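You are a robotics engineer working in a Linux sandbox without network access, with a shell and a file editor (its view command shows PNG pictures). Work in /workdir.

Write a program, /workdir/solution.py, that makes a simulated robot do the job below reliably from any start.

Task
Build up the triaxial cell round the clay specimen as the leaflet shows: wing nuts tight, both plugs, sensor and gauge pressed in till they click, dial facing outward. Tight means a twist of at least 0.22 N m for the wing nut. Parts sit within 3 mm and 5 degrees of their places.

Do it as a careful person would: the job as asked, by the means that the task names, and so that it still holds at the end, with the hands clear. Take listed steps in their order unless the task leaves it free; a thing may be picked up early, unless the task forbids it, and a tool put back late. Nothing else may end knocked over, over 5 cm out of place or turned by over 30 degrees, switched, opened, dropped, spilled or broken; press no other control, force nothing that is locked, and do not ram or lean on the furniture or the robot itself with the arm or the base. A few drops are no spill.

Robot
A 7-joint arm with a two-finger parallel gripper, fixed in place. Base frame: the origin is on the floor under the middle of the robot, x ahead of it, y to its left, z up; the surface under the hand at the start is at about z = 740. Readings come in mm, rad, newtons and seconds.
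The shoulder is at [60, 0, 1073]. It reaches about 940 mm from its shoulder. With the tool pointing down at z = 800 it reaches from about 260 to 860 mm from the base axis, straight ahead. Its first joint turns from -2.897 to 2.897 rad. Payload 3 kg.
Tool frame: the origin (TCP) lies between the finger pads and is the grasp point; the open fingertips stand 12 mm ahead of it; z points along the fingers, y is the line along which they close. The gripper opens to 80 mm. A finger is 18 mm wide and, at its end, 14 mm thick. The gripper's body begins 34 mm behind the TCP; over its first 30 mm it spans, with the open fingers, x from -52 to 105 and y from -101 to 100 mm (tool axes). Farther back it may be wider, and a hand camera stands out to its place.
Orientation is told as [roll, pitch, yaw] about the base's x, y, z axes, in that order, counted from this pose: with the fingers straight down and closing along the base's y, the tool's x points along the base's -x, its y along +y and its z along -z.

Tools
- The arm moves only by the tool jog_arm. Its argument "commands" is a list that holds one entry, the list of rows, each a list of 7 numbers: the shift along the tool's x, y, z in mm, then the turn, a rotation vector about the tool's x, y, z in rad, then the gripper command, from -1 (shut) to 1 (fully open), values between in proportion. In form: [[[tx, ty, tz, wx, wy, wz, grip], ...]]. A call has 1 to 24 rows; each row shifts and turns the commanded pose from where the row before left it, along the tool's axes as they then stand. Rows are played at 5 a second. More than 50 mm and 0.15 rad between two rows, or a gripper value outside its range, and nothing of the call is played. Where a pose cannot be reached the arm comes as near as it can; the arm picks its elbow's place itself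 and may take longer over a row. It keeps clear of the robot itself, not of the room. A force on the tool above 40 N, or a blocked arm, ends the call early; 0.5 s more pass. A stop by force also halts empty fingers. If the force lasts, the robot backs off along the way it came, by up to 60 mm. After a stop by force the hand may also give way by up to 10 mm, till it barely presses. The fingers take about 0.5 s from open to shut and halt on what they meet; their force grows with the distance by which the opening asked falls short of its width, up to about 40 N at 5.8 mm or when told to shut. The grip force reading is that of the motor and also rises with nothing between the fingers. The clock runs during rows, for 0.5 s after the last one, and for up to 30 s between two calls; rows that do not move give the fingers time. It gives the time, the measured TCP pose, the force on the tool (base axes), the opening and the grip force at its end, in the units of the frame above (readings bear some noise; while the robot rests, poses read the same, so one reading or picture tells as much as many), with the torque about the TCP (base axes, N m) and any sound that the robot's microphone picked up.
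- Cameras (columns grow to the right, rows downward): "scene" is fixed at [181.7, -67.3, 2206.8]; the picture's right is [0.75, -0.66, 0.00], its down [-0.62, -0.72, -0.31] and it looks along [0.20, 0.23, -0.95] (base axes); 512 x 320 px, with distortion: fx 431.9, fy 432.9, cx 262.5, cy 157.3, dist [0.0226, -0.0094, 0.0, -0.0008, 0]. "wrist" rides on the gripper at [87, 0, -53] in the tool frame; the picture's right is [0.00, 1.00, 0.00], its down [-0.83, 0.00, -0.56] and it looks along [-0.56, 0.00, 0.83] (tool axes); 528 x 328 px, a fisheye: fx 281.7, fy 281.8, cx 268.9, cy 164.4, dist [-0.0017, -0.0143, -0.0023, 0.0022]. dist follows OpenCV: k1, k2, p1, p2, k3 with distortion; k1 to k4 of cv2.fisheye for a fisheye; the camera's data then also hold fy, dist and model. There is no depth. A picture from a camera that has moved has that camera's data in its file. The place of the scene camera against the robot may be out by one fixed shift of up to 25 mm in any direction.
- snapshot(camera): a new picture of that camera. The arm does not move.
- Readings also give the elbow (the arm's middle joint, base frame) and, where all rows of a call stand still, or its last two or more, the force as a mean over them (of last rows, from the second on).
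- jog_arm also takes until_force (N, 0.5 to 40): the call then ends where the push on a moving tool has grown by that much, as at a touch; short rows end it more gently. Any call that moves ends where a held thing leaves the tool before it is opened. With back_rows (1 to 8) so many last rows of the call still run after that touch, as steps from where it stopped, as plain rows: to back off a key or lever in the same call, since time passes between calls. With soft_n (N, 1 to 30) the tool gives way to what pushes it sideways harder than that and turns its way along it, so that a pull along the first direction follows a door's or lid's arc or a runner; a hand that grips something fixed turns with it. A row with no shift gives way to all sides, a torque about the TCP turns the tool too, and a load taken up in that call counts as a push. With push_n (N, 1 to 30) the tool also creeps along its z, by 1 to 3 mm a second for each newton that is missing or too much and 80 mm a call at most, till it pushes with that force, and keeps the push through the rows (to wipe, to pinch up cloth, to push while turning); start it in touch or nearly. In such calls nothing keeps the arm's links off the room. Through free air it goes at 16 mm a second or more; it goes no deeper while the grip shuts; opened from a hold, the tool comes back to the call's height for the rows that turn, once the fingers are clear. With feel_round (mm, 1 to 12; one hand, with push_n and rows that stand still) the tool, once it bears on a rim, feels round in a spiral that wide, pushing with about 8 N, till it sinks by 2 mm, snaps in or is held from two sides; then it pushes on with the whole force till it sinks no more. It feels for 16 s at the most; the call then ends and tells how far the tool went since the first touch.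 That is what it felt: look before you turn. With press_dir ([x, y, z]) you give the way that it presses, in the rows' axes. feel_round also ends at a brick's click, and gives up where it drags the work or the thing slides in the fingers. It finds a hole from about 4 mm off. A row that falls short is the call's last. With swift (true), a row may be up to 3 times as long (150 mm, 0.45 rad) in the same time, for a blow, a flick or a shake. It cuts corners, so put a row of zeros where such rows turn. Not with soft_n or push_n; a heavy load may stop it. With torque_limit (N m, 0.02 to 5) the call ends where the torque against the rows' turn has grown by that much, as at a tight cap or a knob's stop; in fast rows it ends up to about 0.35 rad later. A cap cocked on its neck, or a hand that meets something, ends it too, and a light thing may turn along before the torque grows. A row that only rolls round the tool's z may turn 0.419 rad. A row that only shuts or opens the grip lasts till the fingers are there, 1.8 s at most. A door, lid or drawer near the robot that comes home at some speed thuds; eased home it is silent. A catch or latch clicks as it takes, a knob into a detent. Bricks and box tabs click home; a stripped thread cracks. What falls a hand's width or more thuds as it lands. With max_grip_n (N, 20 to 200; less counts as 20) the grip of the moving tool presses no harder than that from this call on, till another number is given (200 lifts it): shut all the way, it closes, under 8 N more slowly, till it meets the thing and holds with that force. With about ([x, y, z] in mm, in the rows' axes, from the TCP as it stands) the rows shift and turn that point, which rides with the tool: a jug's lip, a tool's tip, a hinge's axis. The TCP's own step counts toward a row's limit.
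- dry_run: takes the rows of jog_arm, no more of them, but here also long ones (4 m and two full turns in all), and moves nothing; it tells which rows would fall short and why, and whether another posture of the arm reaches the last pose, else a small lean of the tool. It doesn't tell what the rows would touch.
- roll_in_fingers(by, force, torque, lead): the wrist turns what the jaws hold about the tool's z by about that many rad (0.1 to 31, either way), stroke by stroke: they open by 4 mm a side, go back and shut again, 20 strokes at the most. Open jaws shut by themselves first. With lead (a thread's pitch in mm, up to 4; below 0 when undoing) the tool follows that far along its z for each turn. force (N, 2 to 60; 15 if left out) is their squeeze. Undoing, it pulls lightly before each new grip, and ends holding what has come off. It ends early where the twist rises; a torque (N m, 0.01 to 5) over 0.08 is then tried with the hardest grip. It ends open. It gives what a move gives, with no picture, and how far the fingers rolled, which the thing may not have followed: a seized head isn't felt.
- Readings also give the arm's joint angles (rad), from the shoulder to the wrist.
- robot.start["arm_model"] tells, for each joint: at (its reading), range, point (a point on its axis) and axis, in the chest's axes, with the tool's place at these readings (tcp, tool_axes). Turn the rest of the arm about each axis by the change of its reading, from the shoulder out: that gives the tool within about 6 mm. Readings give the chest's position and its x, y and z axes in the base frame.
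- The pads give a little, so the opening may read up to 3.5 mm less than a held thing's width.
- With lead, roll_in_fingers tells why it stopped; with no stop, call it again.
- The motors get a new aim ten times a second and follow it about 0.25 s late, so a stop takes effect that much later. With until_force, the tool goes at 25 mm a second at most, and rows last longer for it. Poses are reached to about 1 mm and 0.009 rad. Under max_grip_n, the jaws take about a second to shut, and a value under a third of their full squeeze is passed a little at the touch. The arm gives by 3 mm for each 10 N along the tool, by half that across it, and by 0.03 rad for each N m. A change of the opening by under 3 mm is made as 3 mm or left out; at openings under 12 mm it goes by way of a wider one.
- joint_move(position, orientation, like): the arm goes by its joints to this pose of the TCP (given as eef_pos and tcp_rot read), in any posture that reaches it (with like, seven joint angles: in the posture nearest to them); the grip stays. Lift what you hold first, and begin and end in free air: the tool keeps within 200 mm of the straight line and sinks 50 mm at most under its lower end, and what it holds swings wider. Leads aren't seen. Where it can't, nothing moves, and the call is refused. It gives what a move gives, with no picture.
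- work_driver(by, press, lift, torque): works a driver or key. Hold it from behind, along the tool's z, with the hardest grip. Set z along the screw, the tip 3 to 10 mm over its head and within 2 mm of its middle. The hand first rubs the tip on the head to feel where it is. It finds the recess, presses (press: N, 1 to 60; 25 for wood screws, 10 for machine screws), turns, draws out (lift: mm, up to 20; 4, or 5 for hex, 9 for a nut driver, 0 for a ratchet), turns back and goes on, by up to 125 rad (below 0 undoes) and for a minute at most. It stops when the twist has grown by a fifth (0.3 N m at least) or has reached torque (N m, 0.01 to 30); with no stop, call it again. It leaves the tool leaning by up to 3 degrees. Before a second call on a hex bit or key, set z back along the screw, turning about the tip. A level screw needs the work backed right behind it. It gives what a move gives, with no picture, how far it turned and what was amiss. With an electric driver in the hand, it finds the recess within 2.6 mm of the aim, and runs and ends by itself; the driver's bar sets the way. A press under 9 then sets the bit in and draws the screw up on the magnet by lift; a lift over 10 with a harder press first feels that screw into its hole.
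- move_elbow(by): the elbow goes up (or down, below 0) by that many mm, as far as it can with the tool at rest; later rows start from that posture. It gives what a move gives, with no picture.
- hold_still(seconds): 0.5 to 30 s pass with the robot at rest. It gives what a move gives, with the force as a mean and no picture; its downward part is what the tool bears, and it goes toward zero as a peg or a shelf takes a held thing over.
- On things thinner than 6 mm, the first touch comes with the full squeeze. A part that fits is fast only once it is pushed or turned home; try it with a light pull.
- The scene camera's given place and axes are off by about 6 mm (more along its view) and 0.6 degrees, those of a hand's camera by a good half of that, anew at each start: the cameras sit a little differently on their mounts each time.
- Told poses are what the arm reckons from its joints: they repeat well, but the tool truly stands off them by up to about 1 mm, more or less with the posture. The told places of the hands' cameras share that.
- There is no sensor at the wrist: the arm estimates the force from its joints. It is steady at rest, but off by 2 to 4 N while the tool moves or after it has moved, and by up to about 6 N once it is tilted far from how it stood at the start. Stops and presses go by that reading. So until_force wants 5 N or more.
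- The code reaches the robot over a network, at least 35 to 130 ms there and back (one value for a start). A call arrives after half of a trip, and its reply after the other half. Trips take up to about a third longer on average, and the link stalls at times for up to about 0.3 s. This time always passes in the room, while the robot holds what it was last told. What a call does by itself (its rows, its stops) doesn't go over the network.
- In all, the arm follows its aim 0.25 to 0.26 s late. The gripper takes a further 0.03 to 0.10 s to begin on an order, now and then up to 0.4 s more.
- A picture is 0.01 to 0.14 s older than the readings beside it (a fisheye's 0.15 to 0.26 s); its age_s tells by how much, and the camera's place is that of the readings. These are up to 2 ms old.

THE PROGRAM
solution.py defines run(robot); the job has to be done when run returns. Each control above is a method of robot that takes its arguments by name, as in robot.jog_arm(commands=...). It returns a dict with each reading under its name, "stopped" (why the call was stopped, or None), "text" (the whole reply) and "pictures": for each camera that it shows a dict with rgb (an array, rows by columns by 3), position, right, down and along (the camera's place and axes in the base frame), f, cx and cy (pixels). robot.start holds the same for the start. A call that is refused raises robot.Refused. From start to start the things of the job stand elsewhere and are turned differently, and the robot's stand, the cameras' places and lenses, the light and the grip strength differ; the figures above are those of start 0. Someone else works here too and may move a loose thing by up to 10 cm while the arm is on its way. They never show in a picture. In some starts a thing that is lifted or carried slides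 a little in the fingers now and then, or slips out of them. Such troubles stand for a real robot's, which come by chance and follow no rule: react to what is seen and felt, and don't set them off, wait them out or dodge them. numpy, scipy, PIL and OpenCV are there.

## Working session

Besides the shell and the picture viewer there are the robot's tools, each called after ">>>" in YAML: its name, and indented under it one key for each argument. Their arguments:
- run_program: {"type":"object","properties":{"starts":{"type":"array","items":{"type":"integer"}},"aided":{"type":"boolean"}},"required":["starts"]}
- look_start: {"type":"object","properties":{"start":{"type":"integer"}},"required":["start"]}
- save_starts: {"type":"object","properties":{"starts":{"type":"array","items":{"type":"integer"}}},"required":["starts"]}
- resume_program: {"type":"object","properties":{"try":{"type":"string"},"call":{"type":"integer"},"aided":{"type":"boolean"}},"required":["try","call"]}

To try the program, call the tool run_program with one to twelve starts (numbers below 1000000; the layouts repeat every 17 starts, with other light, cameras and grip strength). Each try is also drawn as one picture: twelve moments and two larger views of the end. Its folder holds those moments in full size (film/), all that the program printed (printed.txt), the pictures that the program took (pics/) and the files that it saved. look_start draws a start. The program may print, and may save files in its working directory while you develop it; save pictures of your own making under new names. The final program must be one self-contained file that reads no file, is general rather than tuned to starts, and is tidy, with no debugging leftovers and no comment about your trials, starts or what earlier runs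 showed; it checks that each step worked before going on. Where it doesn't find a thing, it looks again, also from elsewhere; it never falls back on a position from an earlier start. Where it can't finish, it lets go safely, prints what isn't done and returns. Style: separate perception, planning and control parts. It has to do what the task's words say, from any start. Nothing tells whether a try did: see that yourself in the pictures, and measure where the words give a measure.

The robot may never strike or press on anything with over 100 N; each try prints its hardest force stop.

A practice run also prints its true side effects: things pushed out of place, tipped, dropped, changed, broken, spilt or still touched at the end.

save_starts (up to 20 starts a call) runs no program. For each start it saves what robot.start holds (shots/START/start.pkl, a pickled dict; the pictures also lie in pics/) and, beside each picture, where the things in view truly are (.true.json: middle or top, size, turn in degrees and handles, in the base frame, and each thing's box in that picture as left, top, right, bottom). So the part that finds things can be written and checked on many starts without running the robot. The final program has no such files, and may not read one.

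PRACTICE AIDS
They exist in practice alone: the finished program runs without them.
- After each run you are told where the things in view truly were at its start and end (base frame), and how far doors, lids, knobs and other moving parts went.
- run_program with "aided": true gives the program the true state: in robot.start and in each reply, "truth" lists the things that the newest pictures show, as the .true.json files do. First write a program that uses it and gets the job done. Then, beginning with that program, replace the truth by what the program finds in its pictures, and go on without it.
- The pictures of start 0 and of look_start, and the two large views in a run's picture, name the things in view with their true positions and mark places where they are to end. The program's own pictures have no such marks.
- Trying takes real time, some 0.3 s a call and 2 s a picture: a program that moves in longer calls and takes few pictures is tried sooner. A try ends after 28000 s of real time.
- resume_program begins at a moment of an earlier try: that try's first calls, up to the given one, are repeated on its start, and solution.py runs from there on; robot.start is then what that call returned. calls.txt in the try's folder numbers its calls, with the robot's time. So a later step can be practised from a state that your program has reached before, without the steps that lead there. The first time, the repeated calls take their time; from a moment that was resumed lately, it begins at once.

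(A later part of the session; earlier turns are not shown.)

```bash
cd /workdir && ls -la . src dev runs && cat src/s00_header.py src/s10_geometry.py
```

```text
.:
total 64
drwxr-xr-x  8 agent agent  4096 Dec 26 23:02 .
drwxr-xr-x 22 root  root   4096 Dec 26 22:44 ..
drwxr-xr-x  2 agent agent  4096 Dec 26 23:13 dev
drwxr-xr-x  2 agent agent  4096 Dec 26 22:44 pics
drwxr-xr-x  9 agent agent  4096 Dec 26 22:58 runs
drwxr-xr-x 36 agent agent  4096 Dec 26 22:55 shots
-rw-r--r--  1 agent agent 26515 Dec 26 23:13 solution.py
drwxr-xr-x  2 agent agent  4096 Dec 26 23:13 src
drwxr-xr-x  3 agent agent  4096 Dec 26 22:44 start0

dev:
total 11272
drwxr-xr-x 2 agent agent    4096 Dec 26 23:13 .
drwxr-xr-x 8 agent agent    4096 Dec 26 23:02 ..
-rw-r--r-- 1 agent agent 2029815 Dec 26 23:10 a.png
-rw-r--r-- 1 agent agent 1721383 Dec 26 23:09 b.png
-rw-r--r-- 1 agent agent    2160 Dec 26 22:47 basic.py
-rw-r--r-- 1 agent agent     266 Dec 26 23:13 build.py
-rw-r--r-- 1 agent agent 2112545 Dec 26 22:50 c.png
-rw-r--r-- 1 agent agent   23300 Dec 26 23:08 cal007.pkl
-rw-r--r-- 1 agent agent    3345 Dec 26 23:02 cam.py
-rw-r--r-- 1 agent agent    1832 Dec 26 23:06 d1.py
-rw-r--r-- 1 agent agent    1913 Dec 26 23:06 d2.py
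-rw-r--r-- 1 agent agent     667 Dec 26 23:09 d3.py
-rw-r--r-- 1 agent agent    3601 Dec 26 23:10 d4.py
-rw-r--r-- 1 agent agent    6635 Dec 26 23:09 dims.py
-rw-r--r-- 1 agent agent    1835 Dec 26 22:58 e1.py
-rw-r--r-- 1 agent agent     698 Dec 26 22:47 lst.py
-rw-r--r-- 1 agent agent 2284523 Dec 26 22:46 m_a.png
-rw-r--r-- 1 agent agent 2091552 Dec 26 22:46 m_b.png
-rw-r--r-- 1 agent agent     472 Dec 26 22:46 mont.py
-rw-r--r-- 1 agent agent     839 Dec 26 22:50 sheet.py
-rw-r--r-- 1 agent agent 1207982 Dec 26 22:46 z.png

runs:
total 36
drwxr-xr-x 9 agent agent 4096 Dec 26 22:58 .
drwxr-xr-x 8 agent agent 4096 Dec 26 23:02 ..
drwxr-xr-x 3 agent agent 4096 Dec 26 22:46 002_start1
drwxr-xr-x 4 agent agent 4096 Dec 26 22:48 003_start0
drwxr-xr-x 4 agent agent 4096 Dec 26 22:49 004_start0
drwxr-xr-x 4 agent agent 4096 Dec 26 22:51 005_start4
drwxr-xr-x 4 agent agent 4096 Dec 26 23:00 007_start0
drwxr-xr-x 4 agent agent 4096 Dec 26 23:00 007_start17
drwxr-xr-x 4 agent agent 4096 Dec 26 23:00 007_start34

src:
total 40
drwxr-xr-x 2 agent agent  4096 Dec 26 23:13 .
drwxr-xr-x 8 agent agent  4096 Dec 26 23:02 ..
-rw-r--r-- 1 agent agent   185 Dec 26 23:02 s00_header.py
-rw-r--r-- 1 agent agent 12019 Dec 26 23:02 s10_geometry.py
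-rw-r--r-- 1 agent agent  6119 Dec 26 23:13 s20_parts.py
-rw-r--r-- 1 agent agent  8188 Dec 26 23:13 s40_arm.py
"""Builds up a triaxial cell round a clay specimen, as its leaflet shows."""

import itertools
import math

import cv2
import numpy as np
from scipy.spatial.transform import Rotation


# ============================================================================
# Geometry: frames and simple solids (mm, rad)
# ============================================================================

X_AXIS, Y_AXIS, UP = np.eye(3)


def unit(v):
    v = np.asarray(v, float)
    return v / (np.linalg.norm(v, axis=-1, keepdims=True) + 1e-12)


def wrap(angle, period=2 * math.pi):
    return (angle + period / 2) % period - period / 2


def frame(place=(0, 0, 0), axes=None):
    T = np.eye(4)
    T[:3, 3] = place
    if axes is not None:
        T[:3, :3] = axes
    return T


def shift(x=0.0, y=0.0, z=0.0):
    return frame((x, y, z))


def turn(vector):
    return frame(axes=cv2.Rodrigues(np.asarray(vector, float))[0])


def turn_x(angle):
    return turn((angle, 0, 0))


def turn_y(angle):
    return turn((0, angle, 0))


def turn_z(angle):
    return turn((0, 0, angle))


def inverse(T):
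    return frame(-T[:3, :3].T @ T[:3, 3], T[:3, :3].T)


def apply(T, points):
    return np.asarray(points, float) @ T[:3, :3].T + T[:3, 3]


def turn_vector(R):
    return Rotation.from_matrix(R[:3, :3]).as_rotvec()


def angle_between(a, b):
    return math.acos(float(np.clip(unit(a) @ unit(b), -1, 1)))


def heading(vector):
    return math.atan2(vector[1], vector[0])


def nudged(T, twist):
    """T shifted by twist[:3] and turned about its own origin by twist[3:], in base axes."""
    return frame(T[:3, 3] + twist[:3], turn(twist[3:])[:3, :3] @ T[:3, :3])


def raised(T, height):
    return shift(z=height) @ T


def between(A, B, share):
    """The pose that lies this share of the straight way from A to B."""
    rotation = turn_vector(A[:3, :3].T @ B[:3, :3])
    return frame(A[:3, 3] + share * (B[:3, 3] - A[:3, 3]), A[:3, :3] @ turn(share * rotation)[:3, :3])


def gap(A, B):
    """Distance and angle between two poses."""
    return (float(np.linalg.norm(A[:3, 3] - B[:3, 3])),
            float(np.linalg.norm(turn_vector(A[:3, :3].T @ B[:3, :3]))))


def circle(count):
    angles = (np.arange(count) + 0.5) * 2 * math.pi / count
    return np.c_[np.cos(angles), np.sin(angles), np.zeros(count)]


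def midpoints(a, b, spacing):
    count = max(1, round(np.linalg.norm(np.subtract(b, a)) / spacing))
    return np.add(a, np.outer((np.arange(count) + 0.5) / count, np.subtract(b, a)))


def slab_span(offset, slope, low, high):
    """Range of t in which low <= offset + t * slope <= high."""
    slope = np.where(np.abs(slope) < 1e-9, 1e-9, slope)
    first, second = (low - offset) / slope, (high - offset) / slope
    return np.minimum(first, second), np.maximum(first, second)


def round_span(origins, rays, radius):
    """Range of t in which |origin + t * ray| <= radius."""
    a = (rays * rays).sum(-1) + 1e-12
    b = (origins * rays).sum(-1)
    disc = b * b - a * ((origins * origins).sum(-1) - radius ** 2)
    root = np.sqrt(np.maximum(disc, 0))
    return np.where(disc > 0, (-b - root) / a, np.inf), (-b + root) / a


class Rod:
    """A solid cylinder along the z of its frame."""

    def __init__(self, radius, low, high, at=None, paint=None):
        self.radius, self.low, self.high, self.paint = radius, low, high, paint
        self.at = np.eye(4) if at is None else at
        self.into = inverse(self.at)

    def distance(self, points):
        p = apply(self.into, points)
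        side = np.hypot(p[..., 0], p[..., 1]) - self.radius
        ends = np.maximum(self.low - p[..., 2], p[..., 2] - self.high)
        return np.hypot(np.maximum(side, 0), np.maximum(ends, 0)) + np.minimum(np.maximum(side, ends), 0)

    def span(self, origins, rays, inset):
        o, d = apply(self.into, origins), rays @ self.at[:3, :3]
        near, far = round_span(o[..., :2], d[..., :2], self.radius - inset)
        enter, leave = slab_span(o[..., 2], d[..., 2], self.low + inset, self.high - inset)
        return np.maximum(near, enter), np.minimum(far, leave)

    def skin(self, spacing):
        levels = np.linspace(self.low, self.high, 2 + int((self.high - self.low) / spacing))
        rings = [(self.radius, z) for z in levels]
        rings += [(r, self.high) for r in np.arange(self.radius - spacing, 0, -spacing)]
        return apply(self.at, np.vstack([r * circle(6 + int(6.3 * r / spacing)) + z * UP for r, z in rings]))


class Prism:
    """A convex polygon (counter-clockwise) drawn out along the z of its frame."""

    def __init__(self, corners, low, high, at=None, paint=None):
        self.corners = np.c_[np.asarray(corners, float), np.zeros(len(corners))]
        self.low, self.high, self.paint = low, high, paint
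        self.at = np.eye(4) if at is None else at
        self.into = inverse(self.at)
        self.sides = unit(np.cross(np.roll(self.corners, -1, 0) - self.corners, UP))
        self.normals = np.vstack([self.sides, UP, -UP])
        self.offsets = np.r_[(self.sides * self.corners).sum(1), high, -low]

    def distance(self, points):
        return (apply(self.into, points) @ self.normals.T - self.offsets).max(-1)

    def span(self, origins, rays, inset):
        room = self.offsets - inset - apply(self.into, origins) @ self.normals.T
        slope = rays @ self.at[:3, :3] @ self.normals.T
        t = room / np.where(np.abs(slope) < 1e-9, 1e-9, slope)
        return np.where(slope < -1e-9, t, -np.inf).max(-1), np.where(slope >= -1e-9, t, np.inf).min(-1)

    def skin(self, spacing):
        rim = np.vstack([self.corners] + [midpoints(a, b, spacing) for a, b
                                          in zip(self.corners, np.roll(self.corners, -1, 0))])
        levels = np.linspace(self.low, self.high, 2 + int((self.high - self.low) / spacing))
        low, high = self.corners.min(0), self.corners.max(0)
        grid = np.mgrid[low[0]:high[0]:spacing, low[1]:high[1]:spacing, 0:1].reshape(3, -1).T
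        lid = grid[(grid @ self.sides.T <= self.offsets[:-2]).all(1)] + self.high * UP
        return apply(self.at, np.vstack([lid] + [rim + z * UP for z in levels]))

    def creases(self, spacing):
        rows = []
        for k, (a, b) in enumerate(zip(self.corners, np.roll(self.corners, -1, 0))):
            for z, cap in ((self.low, -UP), (self.high, UP)):
                rows += [(p + z * UP, unit(b - a), self.sides[k], cap, RIDGE) for p in midpoints(a, b, spacing)]
            kind = RIDGE if self.sides[k] @ self.sides[k - 1] < 0.7 else SMOOTH
            rows += [(p, UP, self.sides[k], self.sides[k - 1], kind)
                     for p in midpoints(a + self.low * UP, a + self.high * UP, spacing)]
        return rows

    def solids(self):
        return [self]

    def horizon(self, eye, spacing):
        return []


def block(x, y, z, at=None, paint=None):
    """A box from three (low, high) pairs."""
    return Prism([(x[0], y[0]), (x[1], y[0]), (x[1], y[1]), (x[0], y[1])], z[0], z[1], at, paint)


RIDGE, GROOVE, SMOOTH = range(3)


class Turned:
    """A body of revolution from its (radius, z) profile, with the material on the left."""

    def __init__(self, profile, at=None, paint=None, solid=True):
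        self.profile, self.paint, self.solid = np.asarray(profile, float), paint, solid
        self.at = np.eye(4) if at is None else at
        steps = unit(np.diff(self.profile, axis=0))
        self.normals = np.c_[steps[:, 1], -steps[:, 0]]

    def creases(self, spacing):
        rows = []
        for (radius, z), before, after in zip(self.profile[1:-1], self.normals[:-1], self.normals[1:]):
            kind = RIDGE if before[0] * after[1] - before[1] * after[0] >= 0 else GROOVE
            for out in circle(max(12, round(2 * math.pi * radius / spacing))):
                rows.append((radius * out + z * UP, np.cross(UP, out), before[0] * out + before[1] * UP,
                             after[0] * out + after[1] * UP, kind))
        return rows

    def barrels(self):
        return [(a[0], a[1], b[1]) for a, b in zip(self.profile, self.profile[1:]) if a[0] == b[0] and b[1] > a[1]]

    def solids(self):
        return [Rod(r, low, high, self.at, self.paint) for r, low, high in self.barrels()] if self.solid else []

    def horizon(self, eye, spacing):
        """The lines along which the sight grazes the barrels: (points, direction) in this body's frame."""
        lines, away = [], max(math.hypot(eye[0], eye[1]), 1e-6)
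        for radius, low, high in self.barrels():
            if away > radius and high - low > 2.5:
                for side in (-1, 1):
                    angle = heading(eye) + side * math.acos(radius / away)
                    foot = radius * np.array([math.cos(angle), math.sin(angle), 0])
                    points = midpoints(foot + low * UP, foot + high * UP, spacing)
                    lines.append((points, np.tile(UP, (len(points), 1))))
        return lines


class Ball:
    """A sphere round the origin of its frame."""

    def __init__(self, radius, paint=None):
        self.radius, self.paint, self.at = radius, paint, np.eye(4)

    def distance(self, points):
        return np.linalg.norm(points, axis=-1) - self.radius

    def span(self, origins, rays, inset):
        return round_span(origins, rays, self.radius - inset)

    def skin(self, spacing):
        return np.vstack([self.radius * (math.cos(a) * circle(10) + math.sin(a) * UP) for a in np.linspace(-1.2, 1.5, 6)])

    def creases(self, spacing):
        return []

    def solids(self):
        return [self]

    def horizon(self, eye, spacing):
        sight, share = unit(eye), min(0.99, self.radius / np.linalg.norm(eye))
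        side = unit(np.cross(sight, (0.6, 0.8, 0.01)))
        out = circle(28) @ np.array([side, np.cross(sight, side), sight])
        return [(self.radius * (share * sight + math.sqrt(1 - share ** 2) * out), np.cross(sight, out))]


def mark(radius, z, at=None):
    """A circle on a face that looks along z: a hole's rim or a painted ring."""
    return Turned([(radius + 1, z), (radius, z), (0, z)], at, solid=False)


class Shape:
    """A rigid thing made of pieces. It tells which edges show from a place and how far points are from it."""

    def __init__(self, pieces, spacing=2.0, hull=None):
        self.pieces, self.spacing = pieces, spacing
        self.solids = [solid for piece in pieces for solid in piece.solids()]
        self.hull = hull or self.solids
        rows = [(apply(piece.at, p), *(np.array([t, a, b]) @ piece.at[:3, :3].T), kind)
                for piece in pieces for p, t, a, b, kind in piece.creases(spacing)]
        self.creases = [np.array(column) for column in zip(*rows)]
        self.skin = np.vstack([solid.skin(max(3.0, 1.5 * spacing)) for solid in self.hull])
        self.middle = (self.skin.min(0) + self.skin.max(0)) / 2
        self.size = float(np.linalg.norm(self.skin - self.middle, axis=1).max())

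    def distance(self, points):
        return np.min([solid.distance(points) for solid in self.hull], axis=0)

    def hides(self, points, eye, inset=0.35):
        hidden = np.zeros(len(points), bool)
        for solid in self.solids:
            enter, leave = solid.span(points, eye - points, inset)
            hidden |= (enter < leave) & (leave > 0) & (enter < 1)
        return hidden

    def outline(self, eye):
        """Points on the edges that show from the eye, and the edges' directions, in the shape's frame."""
        points, tangents = [], []
        if self.creases:
            p, t, first, second, kind = self.creases
            facing = (((eye - p) * first).sum(1) > 0).astype(int) + (((eye - p) * second).sum(1) > 0)
            shows = np.choose(kind, [facing > 0, facing == 2, facing == 1])
            points.append(p[shows])
            tangents.append(t[shows])
        for piece in self.pieces:
            for p, t in piece.horizon(apply(inverse(piece.at), eye), self.spacing):
                points.append(apply(piece.at, p))
                tangents.append(t @ piece.at[:3, :3].T)
        points, tangents = np.vstack(points), np.vstack(tangents)
        shows = ~self.hides(points, eye)
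        return points[shows], tangents[shows]
```

```bash
cd /workdir && cat src/s20_parts.py src/s40_arm.py
```

```text
# ============================================================================
# The kit: shapes and sizes. A part's z is up when it is fitted, and 0 is its foot.
# ============================================================================

TABLE_Z = 740.0
PLATE_TOP, BOSS_TOP, PEDESTAL_TOP, ROD_TOP, PORT_TOP = 20.0, 31.0, 48.5, 193.0, 38.0
ROD_PLACES = [(x * 53.03, y * 53.03) for x, y in ((1, 1), (-1, -1), (-1, 1), (1, -1))]
PORT_PLACES = {"red plug": (55.0, -116.0), "gauge": (0.0, -116.0), "sensor": (-55.0, -116.0)}
HEAD_UNDER, HEAD_TOP, BUSH_TOP, VENT_PLACE = 6.0, 18.0, 46.0, (0.0, -37.0)
RING_THICK, DISC_THICK, WALL_HEIGHT = 5.0, 6.4, 145.0
RACK_TOP, RAIL_TOP = 24.0, 17.0
RACK_HOLES = [(-105.0, 6.4), (-55.0, 3.5), (-5.0, 4.5), (55.0, 4.5), (115.0, 4.5)]
ON_ITS_BACK = turn_x(math.pi / 2)


def drum(radius, low, high, paint, at=None):
    return Turned([(0, low), (radius, low), (radius, high), (0, high)], at, paint)


def knob(radius, low, high, bevel, paint, at=None):
    return Turned([(0, low), (radius, low), (radius, high - bevel), (radius - bevel, high), (0, high)], at, paint)


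def tube(inner, outer, height):
    return Turned([(inner, 0), (outer, 0), (outer, height), (inner, height), (inner, 0), (outer, 0)], solid=False)


class Pipe(Rod):
    """The bulk of a tube, for keeping clear of it."""

    def __init__(self, inner, outer, height):
        super().__init__(outer, 0, height)
        self.inner = inner

    def distance(self, points):
        return np.maximum(super().distance(points), self.inner - np.hypot(points[..., 0], points[..., 1]))

    def skin(self, spacing):
        levels = np.linspace(0, self.high, 2 + int(self.high / spacing))
        return np.vstack([r * circle(72) + z * UP for r in (self.inner, self.radius) for z in levels])


def base_shape():
    pieces = [Turned([(88, 0), (88, PLATE_TOP), (44.6, PLATE_TOP), (44.6, BOSS_TOP), (18.6, BOSS_TOP),
                      (18.6, PEDESTAL_TOP), (0, PEDESTAL_TOP)], paint="grey"),
              block((-77.2, 77.2), (-140, -92.5), (0, 22.5), paint="grey")]
    pieces += [Turned([(3.9, PLATE_TOP), (3.9, ROD_TOP - 0.5), (0, ROD_TOP - 0.5)], shift(*place))
               for place in ROD_PLACES]
    for place in PORT_PLACES.values():
        at = shift(*place)
        pieces += [Turned([(8.9, 22.5), (8.9, PORT_TOP - 0.3), (0, PORT_TOP - 0.3)], at, "brass"),
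                   mark(3.8, PORT_TOP - 0.3, at), mark(15.85, 22.5, at)]
    return Shape(pieces, 3.0)


def head_shape():
    corners = [(x * 54 + 11.8 * math.cos(a), y * 54 + 11.8 * math.sin(a))
               for k, (x, y) in enumerate(((1, 1), (-1, 1), (-1, -1), (1, -1)))
               for a in np.linspace(0, math.pi / 2, 6) + k * math.pi / 2]
    plate = Prism(corners, HEAD_UNDER, HEAD_TOP, paint="blue")
    bush = Turned([(17, HEAD_TOP), (16, HEAD_TOP), (16, BUSH_TOP), (0, BUSH_TOP)], paint="brass")
    holes = [mark(4.3, HEAD_TOP, shift(*place)) for place in ROD_PLACES]
    holes += [mark(5.8, BUSH_TOP), mark(2.95, HEAD_TOP, shift(*VENT_PLACE))]
    return Shape([plate, bush] + holes, 2.5, hull=[plate, Rod(46, 0, HEAD_UNDER)] + bush.solids())


def nut_shape():
    wing = [(8, 1.8), (9.9, 1.8), (22.8, 12.4), (22.5, 21.2), (19.8, 23.8), (12.9, 22.9), (8.1, 12)]
    wings = [Prism(wing, -2.1, 2.1, turn_z(a) @ ON_ITS_BACK, "grey") for a in (0, math.pi)]
    return Shape([drum(9.5, 0, 12, "grey"), mark(4.5, 12), mark(4.5, 0, turn_x(math.pi))] + wings, 1.5)


def hexagon(radius, low, high, paint):
    return Prism([(radius * math.cos(k * math.pi / 3), radius * math.sin(k * math.pi / 3)) for k in range(6)],
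                 low, high, paint=paint)


def gauge_shape():
    """The dial looks along -y."""
    case = Turned([(0, -11), (23, -11), (24.9, -9), (24.9, 9), (23, 11), (0, 11)], shift(z=53.6) @ ON_ITS_BACK, "dial")
    stem, neck = drum(3.75, 0, 11, "brass"), hexagon(7.6, 11, 30, "brass")
    return Shape([stem, neck, case], 1.5, hull=stem.solids() + [neck, Rod(25, -11, 11, case.at)])


def rack_shape():
    return Shape([block((-134.9, 134.9), (-25.9, 25.9), (0, RACK_TOP), paint="wood")]
                 + [mark(radius, RACK_TOP, shift(x)) for x, radius in RACK_HOLES], 2.5)


def tray_shape():
    rails = [block((x - 3.9, x + 3.9), (-60, 60), (7.6, RAIL_TOP), paint="wood") for x in (25, 85)]
    return Shape([block((-119.9, 119.9), (-61.9, 61.9), (0, 7.6), paint="wood")] + rails, 3.0)


def leaflet_shape():
    """A stiff sheet that leans back along +y on a strut; the origin is the middle of its foot."""
    sheet = block((-210, 210), (0, 297), (-2, 0), shift(z=4) @ turn_x(math.radians(62)), "white")
    return Shape([sheet], 6.0, hull=[sheet, block((-210, 210), (0, 200), (0, 6))])


SHAPES = {
    "base": base_shape(),
    "ring": Shape([tube(46.1, 56.9, RING_THICK)], 3.0, hull=[Pipe(46, 57, RING_THICK)]),
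    "disc": Shape([drum(19, 0, DISC_THICK, "pale")]),
    "specimen": Shape([drum(18.9, 0, 75.8, "wood")]),
    "cap": Shape([drum(18.9, 0, 20, "brass"), mark(6.9, 20)]),
    "ball": Shape([Ball(7.0, "grey")]),
    "wall": Shape([tube(46.9, 52, WALL_HEIGHT)], 3.0, hull=[Pipe(47, 52, WALL_HEIGHT)]),
    "head": head_shape(),
    "nut": nut_shape(),
    "ram": Shape([drum(5.6, 0, 61, "grey"), knob(11, 61, 76, 1.6, "grey")], 1.5),
    "vent plug": Shape([drum(2.5, 0, 8, "brass"), knob(7.95, 8, 26, 1.5, "yellow")], 1.2),
    "red plug": Shape([drum(3.75, 0, 11, "brass"), knob(9.5, 11, 37, 2, "red")], 1.5),
    "sensor": Shape([drum(3.75, 0, 11, "brass"), drum(7, 11, 20, "grey"), knob(10.9, 20, 63.5, 2, "blue")], 1.5),
    "gauge": gauge_shape(),
    "thumb nut": Shape([drum(15.6, 0, 12, "black"), drum(8.9, 12, 16, "black"), mark(4.4, 16)]),
    "rack": rack_shape(),
    "tray": tray_shape(),
    "leaflet": leaflet_shape(),
}


class Thing:
    """One thing on the bench, with the pose it is believed to have."""

    def __init__(self, kind, pose):
        self.kind, self.shape, self.pose = kind, SHAPES[kind], pose

    @property
    def middle(self):
        return apply(self.pose, self.shape.middle)

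    @property
    def upright(self):
        return self.pose[2, 2] > 0.9
# ============================================================================
# Planning, 1: the arm's kinematics and the room it needs
# ============================================================================

FINGERS_DOWN = frame(axes=np.diag([-1.0, 1.0, -1.0]))
TIP_AHEAD = 10.0
ACROSS = frame(axes=np.array([[0.0, 0.0, 1.0], [1.0, 0.0, 0.0], [0.0, 1.0, 0.0]]))
ALONGSIDE = frame(axes=np.array([[0.0, 1.0, 0.0], [0.0, 0.0, 1.0], [1.0, 0.0, 0.0]]))
FINGER_SOLIDS = [block((-9, 9), (0, 14.3), (-6.3, TIP_AHEAD)),
                 Prism([(7.5, -6), (17.5, -22), (25.5, -22), (14.5, -6)], -10.5, 10.5, ACROSS),
                 block((-10.5, 10.5), (17, 26), (-35, -22))]
HAND_SOLIDS = [Prism([(-34, -21), (-34, 21), (-95, 32), (-135, 32), (-135, -32), (-95, -32)], -104, 104, ALONGSIDE),
               block((-53, -25), (-18, 18), (-97, -56)),
               Prism([(-61, 91), (-82, 107), (-118, 30), (-106, 30)], -15, 15, ALONGSIDE),
               block((70, 100), (-15, 15), (-97, -61)),
               block((-37, 37), (-91, 0), (-162, -116)),
               Rod(46, -297, -116)]
WRIST_SOLIDS = [Rod(52, -130, 130, ON_ITS_BACK), block((-88, 0), (-46, 46), (-46, 70))]
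FOREARM_SOLIDS = [block((-60, 60), (-125, 125), (-260, 0)), Rod(70, -420, -200)]


def tool_pose(place, yaw, lean=0.0, roll=0.0):
    """Fingers down, the camera on the side away from the heading yaw; lean tips the fingers toward that heading."""
    return frame(place) @ turn_z(yaw) @ turn_x(roll) @ turn_y(-lean) @ FINGERS_DOWN


def pose_of(reading):
    return frame(reading["eef_pos"], Rotation.from_euler("xyz", reading["tcp_rot"]).as_matrix()) @ FINGERS_DOWN


def orientation_of(pose):
    return Rotation.from_matrix((pose @ FINGERS_DOWN)[:3, :3]).as_euler("xyz")


def bulk(solids, points):
    return min(solid.distance(points).min() for solid in solids) if len(points) else np.inf


def hand_corners():
    return np.vstack([solid.skin(40.0) for solid in HAND_SOLIDS])


class Kinematics:
    """Forward and inverse kinematics, for many joint sets at once, from the model that the robot tells."""

    def __init__(self, start):
        model = start["arm_model"]
        self.low, self.high = np.array(model["range"]).T
        points = np.array(model["point"] + [model["tcp"]]) + start["chest position"]
        axes, tool = unit(model["axis"]), np.array(model["tool_axes"]).T
        for k, angle in enumerate(model["at"]):
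            back = turn(-angle * axes[k])[:3, :3]
            points[k + 1:] = (points[k + 1:] - points[k]) @ back.T + points[k]
            axes[k + 1:], tool = axes[k + 1:] @ back.T, back @ tool
        self.shoulder, self.steps, self.axes = points[0], np.diff(points, axis=0), axes
        self.tool = Rotation.from_matrix(tool).as_matrix()
        self.spins = [np.cross(np.eye(3), axis) for axis in axes]

    def links(self, q):
        """For each joint its place and the axes of the link after it, and the place of the TCP."""
        place, axes = np.tile(self.shoulder, (len(q), 1)), np.eye(3)
        places, frames = [], []
        for k, spin in enumerate(self.spins):
            sin, cos = np.sin(q[:, k])[:, None, None], np.cos(q[:, k])[:, None, None]
            axes = axes @ (np.eye(3) + sin * spin + (1 - cos) * (spin @ spin))
            places.append(place)
            frames.append(axes)
            place = place + axes @ self.steps[k]
        return places, frames, place

    def forward(self, q):
        _, frames, tcp = self.links(np.atleast_2d(q))
        return [frame(place, axes @ self.tool) for place, axes in zip(tcp, frames[-1])]

    def wrist_frames(self, q):
        places, frames, _ = self.links(np.atleast_2d(q))
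        return frame(places[5][0], frames[4][0]), frame(places[5][0], frames[5][0])

    def azimuth(self, place):
        return heading(np.asarray(place) - self.shoulder)

    def radius(self, place):
        return float(np.linalg.norm((np.asarray(place) - self.shoulder)[:2]))

    def first_guess(self, pose):
        wrist = pose[:3, 3] - 200 * pose[:3, 2]
        azimuth = self.azimuth(wrist)
        upright = turn(unit(np.cross(pose[:3, 2], -UP)) * angle_between(pose[:3, 2], -UP)) @ pose
        middle = (self.low[6] + self.high[6]) / 2
        spin = middle + wrap(azimuth - heading(-upright[:3, 0]) - middle)
        return np.array([azimuth, 0.3, 0, 1.9, 0, 0.95, np.clip(spin, self.low[6] + 0.1, self.high[6] - 0.1)])

    def solve(self, poses, seeds=None, rounds=40):
        """Joint angles with the elbow up, and how much room is left: below 0 the pose is out of reach."""
        poses = np.asarray(poses)
        q = np.array([self.first_guess(pose) for pose in poses]) if seeds is None else \
            np.array(np.broadcast_to(seeds, (len(poses), 7)), float)
        for step in range(rounds):
            places, frames, tcp = self.links(q)
            twist = Rotation.from_matrix(poses[:, :3, :3] @ np.swapaxes(frames[-1] @ self.tool, 1, 2)).as_rotvec()
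            miss = np.c_[(poses[:, :3, 3] - tcp) / 400, twist]
            axes = np.stack([axes @ axis for axes, axis in zip(frames, self.axes)], 1)
            J = np.swapaxes(np.concatenate([np.cross(axes, tcp[:, None] - np.stack(places, 1)) / 400, axes], 2), 1, 2)
            wish = np.clip(self.low + 0.3 - q, 0, None) - np.clip(q - self.high + 0.3, 0, None)
            wish[:, 2] -= 0.3 * q[:, 2]
            wish *= step < rounds - 6
            pull = np.linalg.solve(J @ np.swapaxes(J, 1, 2) + 1e-3 * np.eye(6), miss[..., None] - J @ wish[..., None])
            move = wish + (np.swapaxes(J, 1, 2) @ pull)[..., 0]
            q = np.clip(q + move / np.maximum(1, np.abs(move).max(1, keepdims=True) / 0.4), self.low, self.high)
        room = np.minimum(np.minimum(q - self.low, self.high - q).min(1) - 0.04, q[:, 3] - 0.6)
        return q, np.where(np.abs(miss).max(1) < 2e-3, room, -1.0)


class Space:
    """The things on the bench as points, and how near the hand comes to them."""

    corners = hand_corners()
    finger_corners = np.vstack([solid.skin(40.0) for solid in FINGER_SOLIDS])

    def __init__(self, kinematics, things, extra=None):
        self.kinematics = kinematics
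        clouds = [apply(thing.pose, thing.shape.skin) for thing in things]
        self.points = np.vstack(clouds + [np.zeros((0, 3)) if extra is None else extra])
        self.tall = self.points[self.points[:, 2] > TABLE_Z + 60]

    def finger_room(self, pose, opening):
        local = apply(inverse(pose), self.points)
        return self._finger_room(local, opening)

    @staticmethod
    def _finger_room(local, opening):
        near = local[(np.abs(local[:, 0]) < 45) & (np.abs(local[:, 1]) < opening / 2 + 60)
                     & (local[:, 2] > -70) & (local[:, 2] < 45)]
        near[:, 1] = np.abs(near[:, 1]) - opening / 2
        return min(35.0, bulk(FINGER_SOLIDS, near))

    def tip_height(self, pose, opening):
        corners = self.finger_corners + (0, opening / 2, 0)
        return float(apply(pose, np.vstack([corners, corners * (1, -1, 1)]))[:, 2].min() - TABLE_Z)

    def room(self, pose, opening, q=None, load=None):
        """Least distance from the things and the table; the body is held 2 mm farther off than the fingers."""
        local = apply(inverse(pose), self.points)
        near = local[(local[:, 0] > -90) & (local[:, 0] < 145) & (np.abs(local[:, 1]) < 140)
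                     & (local[:, 2] > -335) & (local[:, 2] < 5)]
        body = min(37.0, bulk(HAND_SOLIDS, near), apply(pose, self.corners)[:, 2].min() - TABLE_Z)
        room = min(body - 2, self._finger_room(local, opening))
        if q is not None:
            for at, solids in zip(self.kinematics.wrist_frames(q), (FOREARM_SOLIDS, WRIST_SOLIDS)):
                room = min(room, bulk(solids, apply(inverse(at), self.tall)) - 2)
        if load is not None:
            shape, hold = load
            inside = apply(inverse(hold), local)
            inside = inside[np.linalg.norm(inside - shape.middle, axis=1) < shape.size + 35]
            room = min(room, shape.distance(inside).min() if len(inside) else 35.0,
                       apply(pose @ hold, shape.skin)[:, 2].min() - TABLE_Z)
        return float(room)
```

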